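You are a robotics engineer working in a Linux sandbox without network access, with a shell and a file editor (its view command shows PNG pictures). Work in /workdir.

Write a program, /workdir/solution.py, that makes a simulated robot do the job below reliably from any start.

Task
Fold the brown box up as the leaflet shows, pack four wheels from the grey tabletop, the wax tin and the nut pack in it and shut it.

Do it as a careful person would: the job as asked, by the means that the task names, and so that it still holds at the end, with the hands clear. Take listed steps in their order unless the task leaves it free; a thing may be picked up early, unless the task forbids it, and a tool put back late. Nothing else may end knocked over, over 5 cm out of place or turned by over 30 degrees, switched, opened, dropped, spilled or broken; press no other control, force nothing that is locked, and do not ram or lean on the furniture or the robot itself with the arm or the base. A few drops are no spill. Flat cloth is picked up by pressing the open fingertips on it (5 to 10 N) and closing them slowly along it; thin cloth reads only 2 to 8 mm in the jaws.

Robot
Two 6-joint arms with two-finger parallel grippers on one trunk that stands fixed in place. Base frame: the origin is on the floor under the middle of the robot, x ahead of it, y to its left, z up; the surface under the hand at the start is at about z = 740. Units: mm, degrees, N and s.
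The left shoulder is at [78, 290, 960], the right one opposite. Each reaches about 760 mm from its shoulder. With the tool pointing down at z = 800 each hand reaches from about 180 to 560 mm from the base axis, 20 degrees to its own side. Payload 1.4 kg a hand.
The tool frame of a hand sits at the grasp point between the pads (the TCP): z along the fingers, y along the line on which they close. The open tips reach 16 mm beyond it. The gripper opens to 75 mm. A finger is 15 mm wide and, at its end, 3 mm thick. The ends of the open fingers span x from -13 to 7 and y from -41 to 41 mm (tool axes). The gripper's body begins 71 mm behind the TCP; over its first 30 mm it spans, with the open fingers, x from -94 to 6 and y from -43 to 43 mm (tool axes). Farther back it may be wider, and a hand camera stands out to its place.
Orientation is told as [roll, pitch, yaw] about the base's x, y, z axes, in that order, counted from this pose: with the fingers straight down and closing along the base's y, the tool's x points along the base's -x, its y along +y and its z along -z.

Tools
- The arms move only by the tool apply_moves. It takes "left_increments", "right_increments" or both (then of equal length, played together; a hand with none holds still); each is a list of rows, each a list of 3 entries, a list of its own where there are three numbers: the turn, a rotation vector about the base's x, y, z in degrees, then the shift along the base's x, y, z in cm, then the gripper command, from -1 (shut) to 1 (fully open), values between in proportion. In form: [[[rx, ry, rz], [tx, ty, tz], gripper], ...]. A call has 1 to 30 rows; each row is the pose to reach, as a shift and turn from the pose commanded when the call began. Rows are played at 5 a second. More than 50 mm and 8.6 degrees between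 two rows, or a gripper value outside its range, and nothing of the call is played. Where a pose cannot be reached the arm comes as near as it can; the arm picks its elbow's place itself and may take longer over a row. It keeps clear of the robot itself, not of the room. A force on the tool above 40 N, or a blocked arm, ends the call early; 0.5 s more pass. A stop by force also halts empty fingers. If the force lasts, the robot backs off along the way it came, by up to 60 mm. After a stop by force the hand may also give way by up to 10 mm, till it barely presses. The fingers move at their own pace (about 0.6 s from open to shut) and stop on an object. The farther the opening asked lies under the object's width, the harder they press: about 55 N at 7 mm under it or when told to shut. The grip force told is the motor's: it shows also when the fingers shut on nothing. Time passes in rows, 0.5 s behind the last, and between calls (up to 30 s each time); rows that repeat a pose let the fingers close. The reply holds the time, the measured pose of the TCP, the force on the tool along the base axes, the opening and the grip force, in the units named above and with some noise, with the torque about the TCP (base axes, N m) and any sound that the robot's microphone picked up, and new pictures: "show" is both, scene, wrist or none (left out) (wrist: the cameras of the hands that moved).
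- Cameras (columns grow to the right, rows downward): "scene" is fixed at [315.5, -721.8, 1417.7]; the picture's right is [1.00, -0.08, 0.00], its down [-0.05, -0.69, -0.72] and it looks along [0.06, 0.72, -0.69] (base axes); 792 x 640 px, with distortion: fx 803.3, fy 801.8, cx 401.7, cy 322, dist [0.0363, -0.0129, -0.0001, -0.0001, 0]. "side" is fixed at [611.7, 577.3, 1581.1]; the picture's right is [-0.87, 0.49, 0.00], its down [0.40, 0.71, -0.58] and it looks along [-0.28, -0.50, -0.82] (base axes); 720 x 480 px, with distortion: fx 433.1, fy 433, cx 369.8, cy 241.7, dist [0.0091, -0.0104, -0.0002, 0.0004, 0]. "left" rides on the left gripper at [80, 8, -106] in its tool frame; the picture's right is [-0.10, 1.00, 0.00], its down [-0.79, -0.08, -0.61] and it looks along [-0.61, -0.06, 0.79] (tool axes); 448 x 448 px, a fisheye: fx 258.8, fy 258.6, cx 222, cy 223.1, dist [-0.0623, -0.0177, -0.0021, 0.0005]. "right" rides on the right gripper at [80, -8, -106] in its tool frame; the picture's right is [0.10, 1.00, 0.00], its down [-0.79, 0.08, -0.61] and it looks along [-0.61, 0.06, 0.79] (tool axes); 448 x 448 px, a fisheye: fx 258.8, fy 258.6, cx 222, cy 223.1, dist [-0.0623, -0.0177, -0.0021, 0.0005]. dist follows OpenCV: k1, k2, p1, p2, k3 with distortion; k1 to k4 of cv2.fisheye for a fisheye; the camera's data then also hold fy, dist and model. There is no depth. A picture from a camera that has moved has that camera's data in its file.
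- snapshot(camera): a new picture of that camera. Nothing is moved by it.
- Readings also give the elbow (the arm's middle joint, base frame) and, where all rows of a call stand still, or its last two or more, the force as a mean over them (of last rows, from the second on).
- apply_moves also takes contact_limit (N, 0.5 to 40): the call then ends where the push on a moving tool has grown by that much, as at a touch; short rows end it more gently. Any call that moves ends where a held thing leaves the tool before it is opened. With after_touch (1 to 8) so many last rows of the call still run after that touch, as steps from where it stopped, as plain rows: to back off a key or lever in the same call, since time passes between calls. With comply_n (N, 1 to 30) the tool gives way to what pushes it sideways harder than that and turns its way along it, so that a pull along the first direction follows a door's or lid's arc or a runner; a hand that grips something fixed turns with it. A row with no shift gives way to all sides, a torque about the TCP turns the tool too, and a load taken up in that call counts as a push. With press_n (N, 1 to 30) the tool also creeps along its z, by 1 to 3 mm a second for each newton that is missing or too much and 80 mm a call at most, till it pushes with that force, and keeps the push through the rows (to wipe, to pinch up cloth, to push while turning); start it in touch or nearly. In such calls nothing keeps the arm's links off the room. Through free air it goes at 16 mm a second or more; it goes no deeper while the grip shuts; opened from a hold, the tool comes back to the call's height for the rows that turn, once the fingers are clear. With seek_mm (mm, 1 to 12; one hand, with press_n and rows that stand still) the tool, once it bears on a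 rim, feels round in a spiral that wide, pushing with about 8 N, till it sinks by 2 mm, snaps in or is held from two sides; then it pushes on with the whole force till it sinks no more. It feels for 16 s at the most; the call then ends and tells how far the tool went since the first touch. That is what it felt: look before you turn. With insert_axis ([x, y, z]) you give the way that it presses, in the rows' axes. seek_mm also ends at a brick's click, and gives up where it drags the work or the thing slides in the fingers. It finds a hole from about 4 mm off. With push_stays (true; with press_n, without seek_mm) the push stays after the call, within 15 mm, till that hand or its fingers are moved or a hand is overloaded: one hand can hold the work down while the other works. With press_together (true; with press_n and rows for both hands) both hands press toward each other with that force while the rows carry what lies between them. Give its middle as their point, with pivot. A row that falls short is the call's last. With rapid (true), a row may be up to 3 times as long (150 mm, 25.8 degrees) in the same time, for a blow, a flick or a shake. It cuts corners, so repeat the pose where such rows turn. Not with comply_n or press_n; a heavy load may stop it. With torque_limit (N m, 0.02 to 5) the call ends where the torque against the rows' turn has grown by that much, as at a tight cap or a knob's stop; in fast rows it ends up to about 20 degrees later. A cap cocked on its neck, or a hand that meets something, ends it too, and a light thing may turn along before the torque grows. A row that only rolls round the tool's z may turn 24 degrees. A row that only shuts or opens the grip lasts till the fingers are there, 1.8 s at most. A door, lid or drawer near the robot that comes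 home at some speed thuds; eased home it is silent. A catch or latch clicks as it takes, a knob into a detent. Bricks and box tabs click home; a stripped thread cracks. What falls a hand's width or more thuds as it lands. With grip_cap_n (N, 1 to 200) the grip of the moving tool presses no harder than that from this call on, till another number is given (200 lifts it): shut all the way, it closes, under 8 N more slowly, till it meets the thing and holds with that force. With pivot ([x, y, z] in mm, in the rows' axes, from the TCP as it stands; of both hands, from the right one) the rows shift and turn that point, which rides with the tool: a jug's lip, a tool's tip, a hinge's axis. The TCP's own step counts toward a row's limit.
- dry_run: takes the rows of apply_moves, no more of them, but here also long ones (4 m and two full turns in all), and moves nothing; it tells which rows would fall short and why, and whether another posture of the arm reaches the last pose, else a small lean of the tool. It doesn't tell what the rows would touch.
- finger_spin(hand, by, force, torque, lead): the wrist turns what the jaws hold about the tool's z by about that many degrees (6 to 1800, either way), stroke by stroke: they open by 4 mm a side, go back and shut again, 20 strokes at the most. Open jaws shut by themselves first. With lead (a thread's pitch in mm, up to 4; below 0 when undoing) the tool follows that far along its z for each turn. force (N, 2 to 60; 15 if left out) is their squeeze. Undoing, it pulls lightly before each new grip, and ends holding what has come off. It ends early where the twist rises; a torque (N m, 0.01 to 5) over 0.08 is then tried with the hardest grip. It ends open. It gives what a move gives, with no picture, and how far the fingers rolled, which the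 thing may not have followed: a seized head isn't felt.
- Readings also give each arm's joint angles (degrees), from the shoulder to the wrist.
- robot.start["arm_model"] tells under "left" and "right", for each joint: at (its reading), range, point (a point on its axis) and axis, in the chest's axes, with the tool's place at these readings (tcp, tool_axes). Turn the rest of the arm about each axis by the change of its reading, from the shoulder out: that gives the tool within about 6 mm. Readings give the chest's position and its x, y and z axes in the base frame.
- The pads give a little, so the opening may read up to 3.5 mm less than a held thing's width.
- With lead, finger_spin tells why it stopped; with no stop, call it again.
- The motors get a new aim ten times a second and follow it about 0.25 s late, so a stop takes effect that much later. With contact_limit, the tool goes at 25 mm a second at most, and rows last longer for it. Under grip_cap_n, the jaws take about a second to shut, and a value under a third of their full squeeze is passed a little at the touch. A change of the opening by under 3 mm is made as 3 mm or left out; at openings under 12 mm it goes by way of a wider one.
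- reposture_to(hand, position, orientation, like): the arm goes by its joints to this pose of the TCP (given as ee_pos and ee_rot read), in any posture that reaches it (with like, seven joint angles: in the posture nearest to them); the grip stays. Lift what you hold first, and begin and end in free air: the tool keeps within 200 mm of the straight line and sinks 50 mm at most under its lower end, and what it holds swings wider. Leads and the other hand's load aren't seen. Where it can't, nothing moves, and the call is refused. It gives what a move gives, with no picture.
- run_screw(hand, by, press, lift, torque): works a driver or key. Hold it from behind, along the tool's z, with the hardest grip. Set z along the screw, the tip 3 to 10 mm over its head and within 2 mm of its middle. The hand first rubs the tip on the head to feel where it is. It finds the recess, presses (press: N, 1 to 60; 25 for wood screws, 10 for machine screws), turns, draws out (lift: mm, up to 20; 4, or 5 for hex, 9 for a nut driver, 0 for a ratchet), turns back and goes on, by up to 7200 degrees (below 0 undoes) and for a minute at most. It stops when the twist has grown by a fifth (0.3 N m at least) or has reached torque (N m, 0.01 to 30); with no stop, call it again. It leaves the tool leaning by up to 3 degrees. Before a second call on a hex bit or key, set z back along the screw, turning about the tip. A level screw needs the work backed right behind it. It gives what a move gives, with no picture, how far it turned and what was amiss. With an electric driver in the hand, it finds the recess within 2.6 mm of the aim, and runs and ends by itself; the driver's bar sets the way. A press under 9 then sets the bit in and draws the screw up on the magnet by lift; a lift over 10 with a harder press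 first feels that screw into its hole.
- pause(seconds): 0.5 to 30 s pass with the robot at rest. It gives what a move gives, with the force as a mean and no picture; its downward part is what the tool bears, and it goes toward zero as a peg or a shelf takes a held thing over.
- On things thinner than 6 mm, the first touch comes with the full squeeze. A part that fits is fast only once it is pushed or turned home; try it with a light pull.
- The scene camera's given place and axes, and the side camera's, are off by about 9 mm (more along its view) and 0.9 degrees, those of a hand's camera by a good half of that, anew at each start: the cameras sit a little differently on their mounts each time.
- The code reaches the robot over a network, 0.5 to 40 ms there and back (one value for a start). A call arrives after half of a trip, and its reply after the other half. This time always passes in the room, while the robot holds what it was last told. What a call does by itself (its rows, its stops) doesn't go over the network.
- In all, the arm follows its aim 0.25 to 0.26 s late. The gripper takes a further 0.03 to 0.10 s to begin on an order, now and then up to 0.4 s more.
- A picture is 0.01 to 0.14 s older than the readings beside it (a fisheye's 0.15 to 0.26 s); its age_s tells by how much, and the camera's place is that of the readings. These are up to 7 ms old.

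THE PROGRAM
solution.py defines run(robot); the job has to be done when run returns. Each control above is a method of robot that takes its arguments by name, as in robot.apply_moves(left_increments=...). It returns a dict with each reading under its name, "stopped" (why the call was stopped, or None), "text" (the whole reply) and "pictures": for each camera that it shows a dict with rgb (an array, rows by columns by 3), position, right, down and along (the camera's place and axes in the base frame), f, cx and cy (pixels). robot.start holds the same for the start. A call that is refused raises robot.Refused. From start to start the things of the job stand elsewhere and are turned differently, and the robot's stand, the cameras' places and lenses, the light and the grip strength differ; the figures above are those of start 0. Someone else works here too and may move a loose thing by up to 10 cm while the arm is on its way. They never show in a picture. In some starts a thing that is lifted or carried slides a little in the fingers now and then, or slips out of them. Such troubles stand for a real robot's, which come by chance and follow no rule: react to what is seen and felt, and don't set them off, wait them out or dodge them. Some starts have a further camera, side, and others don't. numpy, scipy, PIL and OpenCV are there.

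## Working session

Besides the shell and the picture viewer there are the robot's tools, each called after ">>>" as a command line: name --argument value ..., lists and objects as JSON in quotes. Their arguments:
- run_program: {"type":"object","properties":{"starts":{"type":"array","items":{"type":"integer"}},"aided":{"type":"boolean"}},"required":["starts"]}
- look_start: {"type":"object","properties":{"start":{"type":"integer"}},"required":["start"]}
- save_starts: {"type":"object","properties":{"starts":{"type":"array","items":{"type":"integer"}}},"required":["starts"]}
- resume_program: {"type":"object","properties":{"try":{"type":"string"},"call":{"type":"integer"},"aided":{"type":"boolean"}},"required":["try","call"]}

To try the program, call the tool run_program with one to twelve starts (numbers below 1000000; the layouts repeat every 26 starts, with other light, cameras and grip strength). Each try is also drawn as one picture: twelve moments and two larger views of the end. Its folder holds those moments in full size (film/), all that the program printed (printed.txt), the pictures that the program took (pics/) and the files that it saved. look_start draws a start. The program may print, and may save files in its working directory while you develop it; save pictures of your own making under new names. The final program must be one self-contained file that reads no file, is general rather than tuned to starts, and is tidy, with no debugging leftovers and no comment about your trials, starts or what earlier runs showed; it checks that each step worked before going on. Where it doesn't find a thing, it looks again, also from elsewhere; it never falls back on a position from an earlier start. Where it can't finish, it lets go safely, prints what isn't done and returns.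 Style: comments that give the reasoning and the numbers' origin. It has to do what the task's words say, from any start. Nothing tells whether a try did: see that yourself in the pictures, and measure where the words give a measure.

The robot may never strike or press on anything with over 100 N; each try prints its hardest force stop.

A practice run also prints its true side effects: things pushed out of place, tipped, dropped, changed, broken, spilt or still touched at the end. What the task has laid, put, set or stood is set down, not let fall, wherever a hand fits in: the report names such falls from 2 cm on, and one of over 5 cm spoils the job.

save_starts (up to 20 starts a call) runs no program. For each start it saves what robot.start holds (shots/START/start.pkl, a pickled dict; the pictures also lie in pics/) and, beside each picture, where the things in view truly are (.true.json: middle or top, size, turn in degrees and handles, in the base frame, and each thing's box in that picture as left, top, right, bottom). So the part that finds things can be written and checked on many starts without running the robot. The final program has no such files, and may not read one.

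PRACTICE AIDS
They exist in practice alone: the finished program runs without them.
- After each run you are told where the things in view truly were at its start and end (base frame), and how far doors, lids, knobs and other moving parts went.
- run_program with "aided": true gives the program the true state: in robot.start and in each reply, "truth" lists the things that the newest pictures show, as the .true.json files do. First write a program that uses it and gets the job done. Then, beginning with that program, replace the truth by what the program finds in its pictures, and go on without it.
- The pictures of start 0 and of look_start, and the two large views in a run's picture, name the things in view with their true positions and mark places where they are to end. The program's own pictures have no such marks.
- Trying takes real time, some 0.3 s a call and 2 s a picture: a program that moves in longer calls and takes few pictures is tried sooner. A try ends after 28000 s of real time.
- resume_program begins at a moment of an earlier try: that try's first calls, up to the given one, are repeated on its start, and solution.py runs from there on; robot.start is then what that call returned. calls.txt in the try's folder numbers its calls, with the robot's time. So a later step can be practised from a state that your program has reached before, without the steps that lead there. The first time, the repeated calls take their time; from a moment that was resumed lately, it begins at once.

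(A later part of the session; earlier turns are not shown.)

>>> resume_program --try "032_start24" --call 90 --aided true

```text
start 24: the program crashed; ended at 240 s after 41 calls; force stops 0; side effects: tyre box is still touched; picture: runs/035_start24/film.png
truly, at the start (base frame, mm): brown box middle [340.0, -43.0, 742.0], turned -83.0 degrees; wheel middle [318.0, 181.0, 754.0], turned -80.0 degrees; brown box inside top [341.0, -42.0, 743.0], turned -83.0 degrees; wheel middle [361.0, 320.0, 754.0], turned -74.0 degrees; wheel middle [463.0, 341.0, 754.0], turned -44.0 degrees; wheel middle [414.0, 187.0, 754.0], turned -52.0 degrees; wax tin middle [570.0, -275.0, 753.0], turned -9.0 degrees; nut pack middle [399.0, -339.0, 751.0], turned -177.0 degrees; brown box front wall middle [234.0, -56.0, 741.0], turned to 0.0 degrees (shut 90.0, open 0.0); brown box wall top middle [206.0, -59.0, 741.0], turned to 0.0 degrees (shut 90.0, open 0.0); brown box inner wall middle [179.0, -62.0, 741.0], turned to 0.0 degrees (shut 90.0, open 0.0); brown box right front ear middle [250.0, -191.0, 742.0], turned to 0.0 degrees (shut 90.0, open 0.0); brown box right side middle [356.0, -178.0, 742.0], turned to -0.0 degrees (shut 90.0, open 0.0); brown box left front ear middle [216.0, 79.0, 742.0], turned to 0.0 degrees (shut 90.0, open 0.0); brown box left side middle [323.0, 93.0, 742.0], turned to -0.0 degrees (shut 90.0, open 0.0); brown box back wall middle [445.0, -29.0, 742.0], turned to -0.0 degrees (shut 90.0, open 0.0)
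truly, at the end (base frame, mm): brown box middle [398.0, -32.0, 741.0], turned -90.0 degrees; wheel middle [318.0, 182.0, 754.0], turned -80.0 degrees; brown box inside top [400.0, -32.0, 743.0], turned -90.0 degrees; wheel middle [361.0, 320.0, 754.0], turned -74.0 degrees; wheel middle [463.0, 341.0, 754.0], turned -44.0 degrees; wheel middle [414.0, 187.0, 754.0], turned -52.0 degrees; wax tin middle [570.0, -275.0, 753.0], turned -9.0 degrees; nut pack middle [399.0, -339.0, 751.0], turned -177.0 degrees; brown box right front ear middle [291.0, -146.0, 766.0], turned to 1.5 degrees (shut 90.0, open 0.0); brown box left side middle [398.0, 83.0, 766.0], turned to 82.0 degrees (shut 90.0, open 0.0); brown box back wall middle [504.0, -32.0, 741.0], turned to 0.1 degrees (shut 90.0, open 0.0); brown box left back ear middle [504.0, 83.0, 766.0], turned to -1.0 degrees (shut 90.0, open 0.0); brown box inner wall middle [237.0, -32.0, 742.0], turned to -0.0 degrees (shut 90.0, open 0.0); brown box wall top middle [264.0, -32.0, 742.0], turned to -0.0 degrees (shut 90.0, open 0.0); brown box front wall middle [292.0, -32.0, 742.0], turned to 0.2 degrees (shut 90.0, open 0.0); brown box left front ear middle [291.0, 83.0, 766.0], turned to -0.9 degrees (shut 90.0, open 0.0)
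truly, parts that move: brown box front wall turns from 90 (shut) to 0 (open) degrees: 0 at the start, 0 to 1 on the way, 0.2 at the end; brown box wall top turns from 90 (shut) to 0 (open) degrees: 0 at the start, 0 to 0 on the way, -0 at the end; brown box inner wall turns from 90 (shut) to 0 (open) degrees: 0 at the start, 0 to 0 on the way, -0 at the end; brown box right front ear turns from 90 (shut) to 0 (open) degrees: 0 at the start, -1 to 1.5 on the way, 1.5 at the end; brown box right side turns from 90 (shut) to 0 (open) degrees: -0 at the start, -0 to 96.7 on the way, 86 at the end; brown box left front ear turns from 90 (shut) to 0 (open) degrees: 0 at the start, -1 to 0 on the way, -0.9 at the end; brown box left side turns from 90 (shut) to 0 (open) degrees: -0 at the start, -0 to 86.5 on the way, 82 at the end; brown box back wall turns from 90 (shut) to 0 (open) degrees: -0 at the start, -0 to 2.5 on the way, 0.1 at the end
== ears box=[396. -56. 741.   1.   0.] sL=79.0 sR=80.0
   fit [0.8 0.9 0.8] [394.8 -55.5  -1.    0.4]
SAVED ears t 215.8
take_side:848 l -0,127,75 d -2,1,-1 F -1,1,1 w36 box=396,-56,741,1,0 sL=79 
take_side:849 l -0,117,26 d -2,1,-2 F -1,1,2 w36 box=396,-56,741,1,0 sL=79 
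take_side:850 l -0,117,26 d -1,-1,-1 F -1,-0,2 w2 box=396,-51,742,1,0 sL=78 
take_side:850 l -1,116,25 d -0,-0,-0 F 0,1,4 w2 box=396,-51,742,1,0 sL=78 
tip_box:870 l 5,116,48 d 1,0,-2 F -3,-0,0 w2 box=399,-53,763,1,8 sL=79 B=2 
raise_fro:921 r -160,-135,12 d -3,-0,1 F -0,-0,2 w0 box=399,-53,762,1,8 sL=79 sR=80 
raise_fro:922 r -160,-80,9 d -2,-5,-0 F 1,-4,-1 w0 box=400,-39,760,1,8 sL=81 sR=97 
raise_fro:923 l 0,116,33 d 1,10,-3 F 4,-0,-1 w2 box=400,-38,756,2,6 sL=86 sR=90 
raise_fro:924 l -21,125,77 d 1,0,-0 F 5,-2,-0 w36 box=398,-33,742,0,0 sL=82 sR=87 
press:788 l 40,50,15 d 0,1,1 F -4,1,2 w0 box=398,-32,742,0,0 sL=82 sR=86 
press:789 l 40,50,-1 d -1,0,7 F 0,0,4 w0 box=398,-32,741,0,0 sL=82 sR=86 
press:790 l 40,50,2 d -1,3,1 F -3,0,14 w0 box=398,-32,741,0,0 sL=82 sR=86 
raise_fro:931 r -175,-91,32 d 0,0,0 F 1,-1,-2 w0 box=398,-32,741,0,0 feR=2 sL=82  right hand out of reach, approached as far as the arm can: row 5 (row 5: the arm would meet the robot's body; short by 13.0 mm and 0.0 degrees)
Traceback (most recent call last):
  File "solution.py", line 1019, in run
    d.raise_front_wall(); d.cheat('front'); d.save('front')
    ~~~~~~~~~~~~~~~~~~^^
  File "solution.py", line 931, in raise_front_wall
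    self.go("right", *[under(angle, low.rot) for angle in steps(25, 90)])
    ~~~~~~~^^^^^^^^^^^^^^^^^^^^^^^^^^^^^^^^^^^^^^^^^^^^^^^^^^^^^^^^^^^^^^
  File "solution.py", line 751, in go
    self.both({hand: list(aims)}, **options)
    ~~~~~~~~~^^^^^^^^^^^^^^^^^^^^^^^^^^^^^^^
  File "solution.py", line 987, in both
    if not ok: raise Unfinished('stop')
               ^^^^^^^^^^^^^^^^^^^^^^^^
<run_path>.Unfinished: stop
```

```bash
cd /workdir; ls; wc -l src/*.py dev/*.py
```

```text
__pycache__
dev
mk.sh
pics
runs
shots
solution.py
src
start0
  201 src/a_geom.py
  357 src/b_see.py
  137 src/c_move.py
  250 src/d_fold.py
   49 dev/avg.py
   23 dev/cam.py
   19 dev/col.py
   67 dev/dbg.py
   18 dev/e1.py
   19 dev/e2.py
   18 dev/e3.py
   22 dev/e4.py
   12 dev/e5.py
    8 dev/e6.py
   43 dev/fake.py
   22 dev/fing.py
   41 dev/fit1.py
   37 dev/fit2.py
   17 dev/kin.py
   19 dev/lag.py
   27 dev/lay.py
   94 dev/lib0.py
   14 dev/lst.py
   69 dev/model.py
   19 dev/mont.py
   13 dev/t1.py
   20 dev/top.py
   20 dev/vis.py
 1655 total
```

```bash
cd /workdir; cat src/a_geom.py src/c_move.py
```

```text
import cv2
import numpy as np
from scipy.ndimage import map_coordinates

A = np.array
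X, Y, Z = np.eye(3)
TABLE = 740.0                               # height of the tabletop, from the robot's description
SIGN = {"left": 1, "right": -1}             # the side of the base's y on which each arm stands
OTHER = {"left": "right", "right": "left"}
DOWN = np.diag([-1.0, 1.0, -1.0])           # tool axes at roll = pitch = yaw = 0


class Unfinished(Exception):
    """A step could not be done; the text says which."""


# ---------------------------------------------------------------- geometry (mm, degrees)

def turn(vector):
    return cv2.Rodrigues(np.radians(A(vector, float)))[0]


def turn_vector(matrix):
    return np.degrees(cv2.Rodrigues(np.ascontiguousarray(matrix))[0].ravel())


def unit(vectors):
    vectors = A(vectors, float)
    return vectors / (np.linalg.norm(vectors, axis=-1, keepdims=True) + 1e-12)


def sin(angle):
    return np.sin(np.radians(angle))


def cos(angle):
    return np.cos(np.radians(angle))


def rows_dot(a, b):
    return (a * b).sum(-1)


# ---------------------------------------------------------------- the arm
# Link sizes and ranges are those of robot.start["arm_model"], without its joint that never moves.

JOINT_RANGE = A([[-148, 173], [-88, 118], [2, 175], [-88, 88], [2, 178], [-118, 118]], float)
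JOINT_STIFFNESS = A([80, 80, 80, 10, 10, 10], float)        # N m / rad, measured by leaning on the table
JOINT_LAG = A([0.17, 0.70, 0.42, 0.28, 0.35, 0.33])         # degrees by which friction stops a joint short
WRIST_TO_TCP = A([44.0, 0.0, 166.3])


def forward(hand, q):
    """TCP, tool axes, and a point and the axis of each joint."""
    s = SIGN[hand]
    points = A([[60, 0, 960], [80, 0, 960], [80, 0, 1224], [325, 0, 1284], [325, 0, 1210], [325, 0, 1210]]) + 300 * s * Y
    axes = A([-s * Z, Y, Y, Y, s * X, s * Z])
    tcp = points[5] + DOWN @ WRIST_TO_TCP
    rot, shift = np.eye(3), np.zeros(3)
    for i, angle in enumerate(q - A([0, 0, 90, 90, 90, 0])):
        points[i], axes[i] = rot @ points[i] + shift, rot @ axes[i]
        step = turn(axes[i] * angle)
        rot, shift = step @ rot, step @ (shift - points[i]) + points[i]
    return rot @ tcp + shift, rot @ DOWN, points, axes


def inverse(hand, tcp, rot):
    """Joint angles (elbow up) for a tool pose, or None beyond the arm's length."""
    s = SIGN[hand]
    wrist = tcp - rot @ WRIST_TO_TCP - [60, 300 * s, 960]
    heading = np.arctan2(wrist[1], wrist[0])
    outward = A([np.cos(heading), np.sin(heading), 0])
    across = np.cross(Z, outward)
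    along = rot[:, 2]
    pitch = np.arctan2(-along[2], along @ outward)
    link = np.cos(pitch) * outward - np.sin(pitch) * Z
    r, h = (wrist - 74 * link) @ outward - 20, (wrist - 74 * link)[2]
    upper, fore, span = 264.0, np.hypot(245, 60), np.hypot(r, h)
    if not 30 < span < upper + fore:
        return None
    rise = np.arctan2(h, r) + np.arccos((upper ** 2 + span ** 2 - fore ** 2) / (2 * upper * span))
    slope = np.arctan2(h - upper * np.sin(rise), r - upper * np.cos(rise)) - np.arctan2(60, 245)
    unrolled = np.cross(across, link)
    roll = np.arctan2(np.cross(unrolled, rot[:, 0]) @ along, unrolled @ rot[:, 0])
    sideways = np.arcsin(np.clip(along @ across, -1, 1))
    return np.degrees([-s * heading, np.pi / 2 - rise, rise - slope, pitch + slope, np.pi / 2 + s * sideways, -s * roll])


def joint_margin(hand, tcp, rot):
    q = inverse(hand, tcp, rot)
    return -99.0 if q is None else min((q - JOINT_RANGE[:, 0]).min(), (JOINT_RANGE[:, 1] - q).min())


def read_pose(reply, hand):
    roll, pitch, yaw = reply[hand + "_ee_rot"]
    return A(reply[hand + "_ee_pos"], float), turn(yaw * Z) @ turn(pitch * Y) @ turn(roll * X) @ DOWN


def read_joints(reply, hand):
    return np.delete(A(reply[hand + "_joint angles"], float), 2)


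# ---------------------------------------------------------------- the blank
# Box frame: origin under the middle of the floor panel, x toward the lid, y to the left, z up.
# The outlines were measured on pictures of the flat blank. Creases lie at half the card's thickness.

CARD = 3.0
HALF_X, HALF_Y, WALL = 81.5, 111.5, 50.0    # floor creases, and the height of a wall above its crease


class Panel:
    def __init__(self, parent, pivot, axis, outline):
        self.parent, self.pivot, self.axis = parent, A([*pivot, CARD / 2]), A(axis, float)
        corners = A(outline, float)
        if cv2.contourArea(corners.astype(np.float32), oriented=True) < 0:
            corners = corners[::-1]
        edges = unit(np.roll(corners, -1, 0) - corners)
        self.corners = corners
        self.normals = np.stack([edges[:, 1], -edges[:, 0]], 1)
        self.limits = rows_dot(self.normals, corners)


def make_panels():
    def mirrored(half):
        return half + [(x, -y) for x, y in half[::-1]]

    panels = {
        "floor": Panel(None, (0, 0), Z, mirrored([(-81.5, 111.5), (81.5, 111.5)])),
        "front wall": Panel("floor", (-81.5, 0), Y, mirrored([(-131.5, 111.5), (-81.5, 111.5)])),
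        "wall top": Panel("front wall", (-131.5, 0), Y, mirrored([(-138, 108.7), (-131.5, 109)])),
        "inner wall": Panel("wall top", (-138, 0), Y, mirrored([(-185.8, 105), (-138, 108.7)])),
        "back wall": Panel("floor", (81.5, 0), -Y, mirrored([(81.5, 111.5), (131.3, 111.5)])),
        "lid": Panel("back wall", (131.3, 0), -Y, mirrored([(131.3, 108.3), (285, 108.3)])),
        "lid flap": Panel("lid", (285, 0), -Y, mirrored([(285, 103.2), (325.3, 91)])),
    }
    for side, s in SIGN.items():
        wall = side + " side"
        for name, parent, pivot, axis, outline in (
            (wall, "floor", (0, 111.5), s * X, [(-78.5, 111.5), (-78.5, 161), (78.5, 161), (78.5, 111.5)]),
            (side + " front ear", wall, (-78.5, 0), Y, [(-78.5, 114.3), (-139, 114.3), (-139, 149), (-119, 159), (-78.5, 159)]),
            (side + " back ear", wall, (78.5, 0), -Y, [(78.5, 114.3), (134.2, 114.3), (134.2, 149), (114.2, 159), (78.5, 159)]),
            (side + " lid wing", "lid", (0, 107), s * X,
             [(137.5, 108.3), (144, 122.5), (153, 132), (181, 148.3), (262, 148.3), (277.5, 108.3)]),
        ):
            panels[name] = Panel(parent, A(pivot) * [1, s], axis, A(outline) * [1, s])
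    return panels


PANELS = make_panels()
NAMES = list(PANELS)
CREASES = NAMES[1:]                         # each panel but the floor hangs on one crease, named after it


def panel_frames(angles, rot=np.eye(3), origin=np.zeros(3)):
    """For each panel the rotation and shift that take its place in the flat blank to its folded place."""
    frames = {"floor": (rot, origin)}
    for name in CREASES:
        panel = PANELS[name]
        rot, shift = frames[panel.parent]
        fold = turn(panel.axis * angles.get(name, 0.0))
        frames[name] = (rot @ fold, rot @ (panel.pivot - fold @ panel.pivot) + shift)
    return frames


def moved_by():
    """[panel, crease]: whether folding that crease moves that panel."""
    table = np.zeros((len(NAMES), len(CREASES)), bool)
    for i, name in enumerate(NAMES):
        while name != "floor":
            table[i, CREASES.index(name)] = True
            name = PANELS[name].parent
    return table


def outline_samples(spacing=6):
    """Rows of panel number, x, y and outward normal along all outlines, clear of the corners."""
    samples = []
    for i, panel in enumerate(PANELS.values()):
        for a, b, normal in zip(panel.corners, np.roll(panel.corners, -1, 0), panel.normals):
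            length = np.linalg.norm(b - a) - 4
            count = int(round(length / spacing))
            samples += [[i, *(a + unit(b - a) * (2 + length * (k + 0.5) / count)), *normal] for k in range(count)]
    return A(samples)


MOVED_BY = moved_by()
OUTLINE = outline_samples()


def first_hit(frames, eye, points):
    """The panel that the ray from the eye through each point meets first (-1: none), and where (1: at the point)."""
    nearest, which = np.full(len(points), np.inf), np.full(len(points), -1)
    for i, (name, panel) in enumerate(PANELS.items()):
        rot, shift = frames[name]
        start, rays = (eye - shift) @ rot, (points - eye) @ rot
        for face in (0, CARD):
            reach = (face - start[2]) / np.where(np.abs(rays[:, 2]) < 1e-9, 1e-9, rays[:, 2])
            spot = start[:2] + rays[:, :2] * reach[:, None]
            hit = (reach > 0) & (reach < nearest) & (spot @ panel.normals.T <= panel.limits + 0.3).all(1)
            nearest[hit], which[hit] = reach[hit], i
    return which, nearest


# ---------------------------------------------------------------- moving the hands

class Aim:
    """Where a hand is truly to be: a point of the tool at a place, pushing with a force (N) there."""

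    def __init__(self, place, rot, opening, point=(0, 0, 0), push=(0, 0, 0)):
        self.place, self.rot, self.opening = A(place, float), rot, opening
        self.point, self.push = A(point, float), A(push, float)

    @property
    def tcp(self):
        return self.place - self.rot @ self.point

    def but(self, shift=(0, 0, 0), **changes):
        fields = dict(place=self.place + shift, rot=self.rot, opening=self.opening, point=self.point, push=self.push)
        return Aim(**{**fields, **changes})

    def turned(self, vector, centre):
        swing = turn(vector)
        return self.but(place=centre + swing @ (self.place - centre), rot=swing @ self.rot)

    def toward(self, goal, share):
        start = self.tcp + self.rot @ goal.point
        return Aim(start + share * (goal.place - start), turn(share * turn_vector(goal.rot @ self.rot.T)) @ self.rot,
                   self.opening + share * (goal.opening - self.opening), goal.point, self.push + share * (goal.push - self.push))


class Arm:
    """Turns true aims into commands: undoes the reading error, and leads by friction and by the push wanted."""

    def __init__(self, hand, belief, reply):
        self.hand, self.belief = hand, belief
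        self.restart(reply, reply[hand + "_opening"])

    def restart(self, reply, opening):
        """At the start and after a stop the robot's command is where the arm stands."""
        self.command = read_pose(reply, self.hand)
        self.joints, self.lead = read_joints(reply, self.hand), np.zeros(6)
        self.aim = Aim(*self.true_pose(reply), opening)

    def true_pose(self, reply):
        joints = inverse(self.hand, *read_pose(reply, self.hand))
        joints = read_joints(reply, self.hand) if joints is None else joints
        return forward(self.hand, joints + self.belief.joint_error(self.hand))[:2]

    def joints_for(self, aim):
        if joint_margin(self.hand, aim.tcp, aim.rot) < -3:
            raise Unfinished(f"the {self.hand} hand does not reach {aim.tcp.round()}")
        return inverse(self.hand, aim.tcp, aim.rot) - self.belief.joint_error(self.hand)

    def command_for(self, aim):
        joints = self.joints_for(aim)
        self.lead = np.clip(self.lead + 4 * (joints - self.joints), -JOINT_LAG, JOINT_LAG)
        self.joints, self.aim = joints, aim
        _, _, pivots, axes = forward(self.hand, joints + self.belief.joint_error(self.hand))
        torques = rows_dot(np.cross(aim.place - pivots, aim.push), axes) / 1000
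        wanted = joints + self.lead + np.degrees(torques / JOINT_STIFFNESS)
        return forward(self.hand, np.clip(wanted, JOINT_RANGE[:, 0], JOINT_RANGE[:, 1]))[:2]


class Hands:
    def __init__(self, robot, belief):
        self.robot, self.belief, self.reply, self.trouble = robot, belief, robot.start, None
        self.arms = {hand: Arm(hand, belief, self.reply) for hand in SIGN}

    def aim(self, hand):
        return self.arms[hand].aim

    def place(self, hand, point=(0, 0, 0)):
        """Where that point of the tool truly is now."""
        tcp, rot = self.arms[hand].true_pose(self.reply)
        return tcp + rot @ A(point, float)

    def move(self, paths, speed=60, rest=0, show="none", **options):
        """Take each hand through its aims, in step, at up to speed mm/s. Returns whether nothing stopped them."""
        rows = {hand: [] for hand in paths}
        longest = max(len(path) for path in paths.values())
        for k in range(longest):
            legs = {hand: (self.aim(hand), path[min(k, len(path) - 1)]) for hand, path in paths.items()}
            count = int(np.ceil(max(self.rows_needed(*leg, speed) for leg in legs.values())))
            for i in range(1, count + 1):
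                for hand, (start, goal) in legs.items():
                    aim = start.toward(goal, i / count)
                    rows[hand].append((*self.arms[hand].command_for(aim), aim.opening))
        for hand in rows:
            rows[hand] += rows[hand][-1:] * rest
        return self.play(rows, show, options)

    @staticmethod
    def rows_needed(start, goal, speed):
        return max(1, np.linalg.norm(goal.tcp - start.tcp) / (speed / 5), np.linalg.norm(goal.push - start.push) / 5,
                   np.linalg.norm(turn_vector(goal.rot @ start.rot.T)) / min(7, speed / 10), abs(goal.opening - start.opening) / 25)

    def play(self, rows, show, options):
        """Send the rows, split so that no step passes 50 mm or 8.6 degrees and no call has over 30."""
        fine, last = {hand: [] for hand in rows}, {hand: self.arms[hand].command for hand in rows}
        for k in range(len(next(iter(rows.values())))):
            steps = {hand: (rows[hand][k][0] - last[hand][0], turn_vector(rows[hand][k][1] @ last[hand][1].T)) for hand in rows}
            parts = 1 + int(max(max(np.linalg.norm(shift) / 45, np.linalg.norm(swing) / 8) for shift, swing in steps.values()))
            for hand, (shift, swing) in steps.items():
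                fine[hand] += [(last[hand][0] + shift * i / parts, turn(swing * i / parts) @ last[hand][1], rows[hand][k][2])
                               for i in range(1, parts + 1)]
                last[hand] = rows[hand][k]
        total = len(next(iter(fine.values())))
        for first in range(0, total, 30):
            call = {}
            for hand in fine:
                tcp, rot = self.arms[hand].command
                call[hand + "_increments"] = [[turn_vector(r @ rot.T).tolist(), ((p - tcp) / 10).tolist(), float(np.clip(w / 37.5 - 1, -1, 1))]
                                              for p, r, w in fine[hand][first:first + 30]]
                self.arms[hand].command = fine[hand][first:first + 30][-1][:2]
            self.reply = self.robot.apply_moves(**call, show=show if first + 30 >= total else "none", **options)
            short = [line for line in self.reply["text"].splitlines() if "out of reach" in line]
            self.trouble = self.reply["stopped"] or "; ".join(short)
            if self.trouble:
                for hand, arm in self.arms.items():
                    arm.restart(self.reply, fine[hand][first][2] if hand in fine else arm.aim.opening)
                return False
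        return True

    def look(self, names):
        """New views from these cameras, taken at rest."""
        views = []
        for name in names:
            if name not in self.reply["pictures"]:
                self.reply = {**self.reply, "pictures": {**self.reply["pictures"], **self.robot.snapshot(camera=name)["pictures"]}}
            if name in SIGN:
                self.belief.arm_has_moved(name, read_joints(self.reply, name))
            views.append(self.belief.view(name, self.reply))
        return views


def tool_axes(yaw=0.0, lean=(0, 0)):
    """Fingers down and turned by yaw, then the wrist leant by so many degrees toward +x and +y."""
    return turn([-lean[1], lean[0], 0]) @ turn(yaw * Z) @ DOWN
```

```bash
cd /workdir; cat src/d_fold.py; cat dev/dbg.py dev/e6.py mk.sh
```

```text
# ---------------------------------------------------------------- the job

TIP = A([0.0, 0.0, 15.7])           # the middle between the fingers' ends, in tool axes
WORK_PLACE = A([385.0, -55.0])     # both hands reach all round a box here, and stay clear of the easel
HOME = {"left": A([290.0, 220.0, 960.0]), "right": A([290.0, -380.0, 960.0])}
WRIST_TILT = {"left": 28, "right": 14}      # toward the robot: lets the wrist lean far over the box
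HOLD = 16.0                         # N on the floor panel; twice what it takes to fold a wall


def steps(first, last, size=10):
    return np.linspace(first, last, 2 + int(abs(last - first) / size))[1:]


def finger_edges(opening):
    """Points along the four long edges of both fingers, in tool axes."""
    behind = np.arange(0, 66, 1.5)
    thick = np.interp(behind, [0, 25, 65], [3, 6.5, 23])
    return np.vstack([np.c_[x + 0 * behind, s * (opening / 2 + y * thick), TIP[2] - behind]
                      for x in (6.7, -13 - behind) for y in (0, 1) for s in (1, -1)])


def easy_axes(hand, place, yaw=0.0, outward=0.0):
    """Fingers down, but leant toward the shoulder where the arm would else be stretched out."""
    inward = unit([60 - place[0], 300 * SIGN[hand] - place[1]])
    for lean in range(0, 50, 5):
        rot = tool_axes(yaw, lean * inward + [0, SIGN[hand] * outward])
        joints = inverse(hand, place - rot @ TIP, rot)
        if joints is not None and joints[2] > 45:
            break
    return rot


class Job:
    def __init__(self, robot):
        self.belief = Belief()
        self.hands = Hands(robot, self.belief)

    # ----- small moves

    def at(self, place, rot, opening, point=TIP, push=(0, 0, 0), panel="floor", angle=None):
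        """An aim given in the flat blank's coordinates, carried along by that panel (folded to that angle)."""
        angles = self.belief.angles() if angle is None else {**self.belief.angles(), panel: angle}
        axes, shift = panel_frames(angles, *self.belief.box())[panel]
        return Aim(axes @ A(place, float) + shift, axes @ rot, opening, point, axes @ A(push, float))

    def way(self, vector):
        return self.belief.box()[0] @ A(vector, float)

    def hinge(self, name):
        axes, shift = self.belief.frames()[name]
        return axes @ PANELS[name].axis, axes @ PANELS[name].pivot + shift

    def go(self, hand, *aims, **options):
        self.both({hand: list(aims)}, **options)

    def both(self, paths, **options):
        if not self.hands.move(paths, **options):
            raise Unfinished("a hand met something: " + self.hands.trouble)

    def wait(self, seconds):
        self.hands.reply = self.hands.robot.pause(seconds=seconds)

    def travel(self, hand, goal, *then, height=110, **options):
        """Through free air by the joints, which never leaves the arm's reach, arching up to that height."""
        start = self.hands.aim(hand)
        first, last = self.hands.arms[hand].joints_for(start), self.hands.arms[hand].joints_for(goal)
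        route = []
        for share in np.linspace(0, 1, 3 + int(np.abs(last - first).max() / 5))[1:-1]:
            tcp, rot = forward(hand, first + share * (last - first) + self.belief.joint_error(hand))[:2]
            lift = min(TABLE + height, *(end.tcp[2] + 2 * np.linalg.norm((tcp - end.tcp)[:2]) for end in (start, goal))) - tcp[2]
            while lift > 0 and joint_margin(hand, tcp + lift * Z, rot) < 0:
                lift -= 5
            route.append(Aim(tcp + max(lift, 0) * Z, rot, start.opening + share * (goal.opening - start.opening)))
        self.go(hand, *route, goal, *then, speed=200, **options)

    def draw_back(self, hand, distance=50, opening=None):
        """Take the push off, open to that width and draw back along the fingers."""
        aim = self.hands.aim(hand).but(push=0 * Z)
        aim = aim if opening is None else aim.but(opening=opening)
        self.go(hand, aim, *[aim] * (opening is not None), aim.but(-distance * aim.rot[:, 2]), speed=120)

    def withdraw(self, hand, distance=50, opening=None):
        self.draw_back(hand, distance, opening)
        self.travel(hand, Aim(HOME[hand], DOWN, 75))

    def press(self, hand, x, y, force=HOLD):
        """Hold the box down with shut fingers. They touch slowly, since a blow would stop the arm."""
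        spot = self.at((x, y, CARD), DOWN, 0)
        spot = spot.but(rot=easy_axes(hand, spot.place, outward=22))
        spot = spot.but(point=TIP + X * (6.7 if spot.rot[2, 0] < 0 else -13))
        self.travel(hand, spot.but(70 * Z), spot.but(12 * Z))
        self.go(hand, spot.but(-4 * Z), speed=20)
        self.go(hand, spot.but(-Z, push=-force * Z))

    def observe(self, *cameras, moved=(3, 1), **creases):
        pass

    # ----- the sides

    def side_pinch(self, side, angle, opening, x=0, depth=25, tilt=None):
        """The fingers astride a side wall, their ends so far down from its upper edge."""
        s = SIGN[side]
        rot = turn(-s * 90 * X) @ turn(-(WRIST_TILT[side] if tilt is None else tilt) * Y) @ DOWN
        return self.at((x, s * (HALF_Y + WALL - depth), CARD / 2), rot, opening, panel=side + " side", angle=angle)

    def roll(self, hand, crease, start, end, push=-3 * Z, **options):
        """Swing the pinched card about its crease. The slight push keeps the crease on the table."""
        axis, pivot = self.hinge(crease)
        aim = self.hands.aim(hand).but(push=push)
        self.go(hand, *[aim.turned(axis * (angle - start), pivot) for angle in steps(start, end)], **options)

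    def shut_on_card(self, hand):
        """Shut the jaws and take the place where the hand has come to rest as its aim."""
        aim = self.hands.aim(hand).but(opening=0)
        self.go(hand, aim, rest=3)
        self.go(hand, aim.but(place=self.hands.place(hand, aim.point)))
        return 1.0 < self.hands.reply[hand + "_opening"] < 5

    def lift_back_ear(self):
        """No finger gets under flat card. But a finger's corner, pushed on the cut edge of the small
        back ear, lifts it by friction; the ear then stays up by some 20 degrees."""
        rot = turn(14.6 * Z) @ turn(12 * X) @ turn(-5 * Y) @ DOWN        # one corner of one finger leads
        corner, edge, out = A([6.7, -20, 15.7]), A([124.2, -154, 0]), A([0.447, -0.894, 0])

        def on_ear(gap, push, angle=0, rise=0):
            aim = self.at(edge + gap * out, DOWN, 40, corner, push, "right back ear", angle)
            return aim.but(rise * Z, rot=self.way(rot))

        self.press("left", 0, 20)
        self.travel("right", on_ear(10, 0 * Z, rise=40), on_ear(6, 0 * Z, rise=8))
        self.go("right", on_ear(3, -Z), speed=25)
        self.go("right", on_ear(-3, -5.5 * out - Z), speed=10)
        self.go("right", *[on_ear(-3, -5.5 * out + Z * min(2, a / 12), a, 1.5 + min(4, a / 6)) for a in steps(0, 48, 8)], speed=50, rest=8)
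        self.go("right", self.hands.aim("right").but(self.way([6, -25, -5]), push=0 * Z))

    def raise_right_side(self):
        """The lower finger goes under the raised ear. Shutting the jaws on it swings the side up."""
        rot, corner = turn(45 * X) @ DOWN, A([6.7, -27.5, 15.7])
        self.go("right", self.at((104, -178, 30), rot, 55, corner), self.at((104, -170, 6), rot, 55, corner), speed=100)
        self.go("right", self.at((104, -146, 5), rot, 55, corner), speed=30)
        self.go("right", self.at((104, -142, 7), rot, 40, A([6.7, -20, 15.7])), self.side_pinch("right", 45, 0, 111, 22, 0), speed=30)
        self.shut_on_card("right")
        self.withdraw("left")
        self.roll("right", "right side", 45, 90, rest=8)
        self.roll("right", "right side", 90, 50, 0 * Z)
        self.draw_back("right", opening=30)
        self.belief.assume_crease("right side", 45, 6)

    def take_side(self, side):
        angle = self.belief.angles()[side + " side"]
        self.travel(side, self.side_pinch(side, angle, 36, depth=-25), height=0)
        self.go(side, self.side_pinch(side, angle, 36))
        return self.shut_on_card(side)

    def carry_box(self, hand, place):
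        """Slide the box by the wall that the hand holds, till it lies square at that place."""
        x, y, yaw = self.belief.x[[0, 1, 5]]
        aim, middle = self.hands.aim(hand).but(push=0 * Z), A([x, y, TABLE])
        shift = np.r_[place - middle[:2], 0]
        self.go(hand, *[aim.turned(-yaw * share * Z, middle).but(share * shift) for share in (0.25, 0.5, 0.75, 1)], rest=1)
        self.belief.x[[0, 1, 5]] = [*place, 0]

    def set_side(self, side, start):
        """Card keeps about 0.6 of the angle to which it was held, so the wall is folded well over."""
        self.roll(side, side + " side", start, 140, rest=40)
        self.roll(side, side + " side", 140, 85, 0 * Z)
        self.belief.assume_crease(side + " side", 85, 5)

    def tip_box(self, hand, angle, x):
        """Pitch the box about a line across it, by the pinched wall. Returns the aims that lower it again."""
        aim = self.hands.aim(hand).but(push=0 * Z)
        aims = [aim.turned(self.way(Y) * a, self.at((x, 0, 0), DOWN, 0).place) for a in np.linspace(0, angle, 4)]
        self.go(hand, *aims, rest=1)
        return aims[::-1]

    def raise_left_side(self):
        """The right hand tips the blank's front up, so that the left hand's lower finger gets under the left side."""
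        lower = self.tip_box("right", 10, 150)
        rot, corner = self.way(np.eye(3)).T @ self.side_pinch("left", 45, 0).rot, A([6.7, 37.5, 15.7])
        self.travel("left", self.at((-45, 215, 60), rot, 75, corner), self.at((-45, 190, 7), rot, 75, corner))
        self.go("left", self.at((-45, 140, 6), rot, 75, corner))
        self.go("right", *lower)
        self.go("left", self.side_pinch("left", 45, 0, -35), speed=30)
        self.shut_on_card("left")
        self.withdraw("right", opening=30)

    # ----- the ears

    def fold_ear(self, side, end):
        """The inner finger sweeps the ear round, then the jaws fold it nearly flat against its wall."""
        s, name = SIGN[side], f"{side} {end} ear"
        ahead = 1 if end == "back" else -1
        rot = self.side_pinch(side, None, 0, tilt=10 if end == "back" else 0).rot

        def against(angle, opening, gap=0):
            # The finger meets the ear's upper edge 16 mm behind its end, with its straight or its sloping side.
            point = (6.7 if end == "back" else -29, -s * (opening / 2 + 2), 0)
            return self.at((ahead * (78.5 + 46), s * 156, -2 - gap), DOWN, opening, point, panel=name, angle=angle).but(rot=rot)

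        def closing(angle):
            return against(angle, min(70, 6 + 46 * sin(angle) + (176 - angle)))

        start = self.belief.angles()[name]
        self.travel(side, against(start, 70, 12).but(45 * Z), against(start, 70, 12), height=130)
        self.go(side, *[against(a, 70) for a in steps(start, 130)], *map(closing, steps(130, 176)), speed=80, rest=6)
        self.go(side, *map(closing, steps(176, 80)), speed=120)
        self.go(side, self.hands.aim(side).but(45 * Z), speed=120)
        self.belief.assume_crease(name, 92, 6)

    # ----- the front wall

    def touching(self, aim, panel, frames):
        """The aim shifted along the panel's normal till a finger just lies against its outer face."""
        axes, shift = frames[panel]
        points = (finger_edges(aim.opening) @ aim.rot.T + aim.tcp - shift) @ axes
        over = (points[:, :2] @ PANELS[panel].normals.T <= PANELS[panel].limits).all(1)
        return aim.but(-axes[:, 2] * points[over, 2].max()) if over.any() else aim

    def raise_front_wall(self):
        """The left hand tips the front up, the right one slips under it, and lifts it while the left holds the floor."""
        self.take_side("left")
        lower = self.tip_box("left", 9, 150)
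        low = self.at((-160, -80, 9), turn(45 * X) @ turn(20 * Y) @ DOWN, 0)
        self.travel("right", low.but(self.way([0, -85, 40])), low.but(self.way([0, -55, 3])))
        self.go("right", low, speed=100)
        self.go("left", *lower[:-1])
        self.draw_back("left", opening=36)
        self.press("left", 40, 50)

        def under(angle, rot, y=-85):
            aim = self.at((-166, y, 0), DOWN, 0, push=3 * Z, panel="front wall", angle=angle).but(rot=rot)
            return self.touching(aim, "inner wall", panel_frames({"front wall": angle}, *self.belief.box()))

        self.go("right", *[under(angle, low.rot) for angle in steps(25, 90)])
        upright = low.but(rot=self.way(tool_axes(90, (0, -8))))
        self.go("right", *[under(90, low.toward(upright, share).rot, -85 + 15 * share) for share in np.linspace(0.1, 1, 10)], speed=80)
        self.belief.assume_crease("front wall", 88, 3)

    def roll_front_wall(self):
        rot = tool_axes(90, (0, -8))

        def finger(x, z, opening, push=(0, 0, 0)):
            return self.at((x, -70, z), rot, opening, (0, -opening / 2 - 1.5, 15.7), push)

        for g in range(0, 181, 15):
            normal = A([cos(g), 0, -sin(g)])
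            x, _, z = A([-81.5 + 6.5 * min(1, g / 90), 0, 51.5]) + 36 * A([sin(g), 0, cos(g)]) - 3 * normal
            self.go("right", finger(x, z, np.clip(x + 90, 45 if g < 90 else 9, 60), (5 if g <= 120 else 0) * normal), speed=50)

# ======== dev helpers
import pickle, time, sys
np.set_printoptions(precision=1, suppress=True, linewidth=200)
SHORT={'right side':'sR','left side':'sL','right front ear':'feR','left front ear':'feL','right back ear':'beR','left back ear':'beL','front wall':'F','wall top':'T','inner wall':'I','back wall':'B','lid':'L','right lid wing':'wR','left lid wing':'wL','lid flap':'fl'}
def truth(reply):
    out={}
    for t in reply.get('truth',[]):
        if t['name']=='brown box': out['box']=(*t['centre'],(t['yaw']+270)%360-180,t['tilt'])
        elif 'now' in t: out[t['name'][10:]]=t['now']
    return out
def tstr(reply):
    return ' '.join('%s=%s'%(SHORT.get(k,k), ('%.0f'%v) if k!='box' else ','.join('%.0f'%a for a in v)) for k,v in truth(reply).items() if k=='box' or abs(v)>=1.5)
def odd(r):
    return [l[:200] for l in r['text'].split('\n') if l.strip() and not l.startswith(('time','left_','right_','left joints','right joints','chest','truth')) and 'png' not in l and 'icture' not in l]
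FAKE=False
class Dev(Job):
    trace=False
    def __init__(s,robot,state=None):
        Job.__init__(s,robot); s.r=robot; s.b=s.belief; s.h=s.hands; s.n=0
        if state:
            s.b.__dict__.update(state['b']); s.__dict__.update(state.get('j',{}))
            for h in SIGN:
                a=s.h.arms[h]; a.command,a.joints,a.lead,d=state[h]; a.aim=Aim(**d)
    def state(s):
        return {'b':s.b.__dict__,'j':{k:v for k,v in s.__dict__.items() if k not in('r','b','h','belief','hands','trace')},**{h:(a.command,a.joints,a.lead,a.aim.__dict__) for h,a in s.h.arms.items()}}
    def save(s,name):
        if FAKE: return
        s.wait(0.5); pickle.dump(s.state(),open(name+'.pkl','wb')); print('SAVED',name,'t',s.h.reply['time'])
    def rep(s,h,tag=''):
        Q,o=s.b.box(); a=s.h.aim(h); r=s.h.reply
        f=lambda v:','.join('%.0f'%x for x in v)
        print(tag,h[0],f((a.place-o)@Q),'d',f((s.h.place(h,a.point)-a.place)@Q),'F',f(A(r[h+'_ft_force'])@Q),'w%.0f'%r[h+'_opening'],tstr(r) if r['pictures'] else '',r['stopped'] or '', *odd(r))
    def both(s,paths,**kw):
        if s.trace and kw.get('show','none')=='none' and s.trace>1: kw['show']='scene'
        ok=s.h.move(paths,**kw)
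        if FAKE: s.r.report(s,paths); return
        if s.trace or not ok or odd(s.h.reply):
            f=sys._getframe(1)
            while f.f_code.co_name in('go','roll','shut_on_card','travel','draw_back'): f=f.f_back
            for h in paths: s.rep(h,'%s:%d'%(f.f_code.co_name[:9],f.f_lineno))
        if not ok: raise Unfinished('stop')
    def cheat(s,tag='',pose=True):
        """state from truth; the pictures are kept for work on the vision"""
        if FAKE: return
        s.wait(0.5); V=s.h.look(['scene','left','right']); t=truth(s.r.snapshot(camera='scene'))
        for h in SIGN: t={**truth(s.r.snapshot(camera=h)),**t} if 0 else t
        s.h.reply['truth']=[]; print('==',tag,' '.join('%s=%s'%(SHORT.get(k,k),np.round(v)) for k,v in t.items() if k=='box' or abs(v)>1.5))
        for k,v in t.items():
            if k!='box': s.b.assume_crease(k,v,1)
        if pose and 'box' in t:
            for i,j in((0,0),(1,1),(5,3)): s.b.assume(i,t['box'][j],1.5 if i<5 else .7)
        sh=s.b.fit(V); print('   fit',np.round(sh,2),s.b.x[[0,1,2,5]])
        pickle.dump((s.state(),{k:v for k,v in s.h.reply.items()},t),open('see_%s.pkl'%tag,'wb'))
    def survey(s):
        b,H=s.b,s.h
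        H.move({h:[Aim([330,SIGN[h]*150,980],tool_axes(-SIGN[h]*20),75)] for h in SIGN},speed=150,rest=2,show='both')
        V=H.look(['scene','left','right']); f=find_blank(b,V)
        b.assume(0,f[0],15);b.assume(1,f[1],15);b.assume(5,f[2],3)
        print([b.measure_fingertips(v) for v in V[1:]],[b.fit([v]) for v in V])
        for h,sg in SIGN.items():
            o=OTHER[h]; H.move({o:[Aim([300,-sg*330,960],DOWN,75)]},speed=150)
            for p,yaw,lean in (((60,sg*20,110),-sg*60,(0,0)),((50,sg*90,90),sg*20,(0,sg*25)),((110,sg*40,130),0,(-15,0))):
                H.move({h:[s.at(p,tool_axes(yaw,lean),75,(0,0,0))]},speed=150,rest=2,show='wrist')
                v,=H.look([h]); t=b.measure_fingertips(v); x=b.x.copy(); sh=b.fit([v]); print(h,t,np.round(sh,2),b.joint_error(h),b.x[AT[h]][:3],b.x[[0,1,2,5]])
            H.move({h:[Aim([300,sg*330,960],DOWN,75)]},speed=150)
        print('truth',tstr(s.r.start))
def run(robot):
    d=Dev(robot,STATE); d.trace=0
    for side in ('right','left'):
        d.press(OTHER[side],10,-SIGN[side]*50,10)
        d.fold_ear(side,'front'); d.withdraw(OTHER[side]); d.withdraw(side,0)
    d.cheat('ears'); d.save('ears'); d.trace=2
    d.raise_front_wall(); d.cheat('front'); d.save('front')
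    d.roll_front_wall(); d.save('rolled')
#!/bin/bash
# mk.sh file.py [RUN STATE]  : build solution.py for dev; with RUN/STATE embeds that state and prints the call to resume from
cat src/[a-y]_*.py dev/dbg.py "$1" > solution.py
if [ -n "$2" ]; then
python3 - "$2" "$3" <<'P'
import sys,glob,base64,re
run=sorted(glob.glob('runs/%s*'%sys.argv[1]))[0]
open('solution.py','a').write('\nimport base64\nSTATE=pickle.loads(base64.b64decode(%r))\n'%base64.b64encode(open(f'{run}/{sys.argv[2]}.pkl','rb').read()))
t=re.search(r'SAVED %s t ([\d.]+)'%sys.argv[2],open(run+'/printed.txt').read()).group(1)
print(run,t,[l[:60] for l in open(run+'/calls.txt') if re.search(r'\b%s\b'%re.escape(t),l[:40])])
P
fi
python3 -m py_compile solution.py
```

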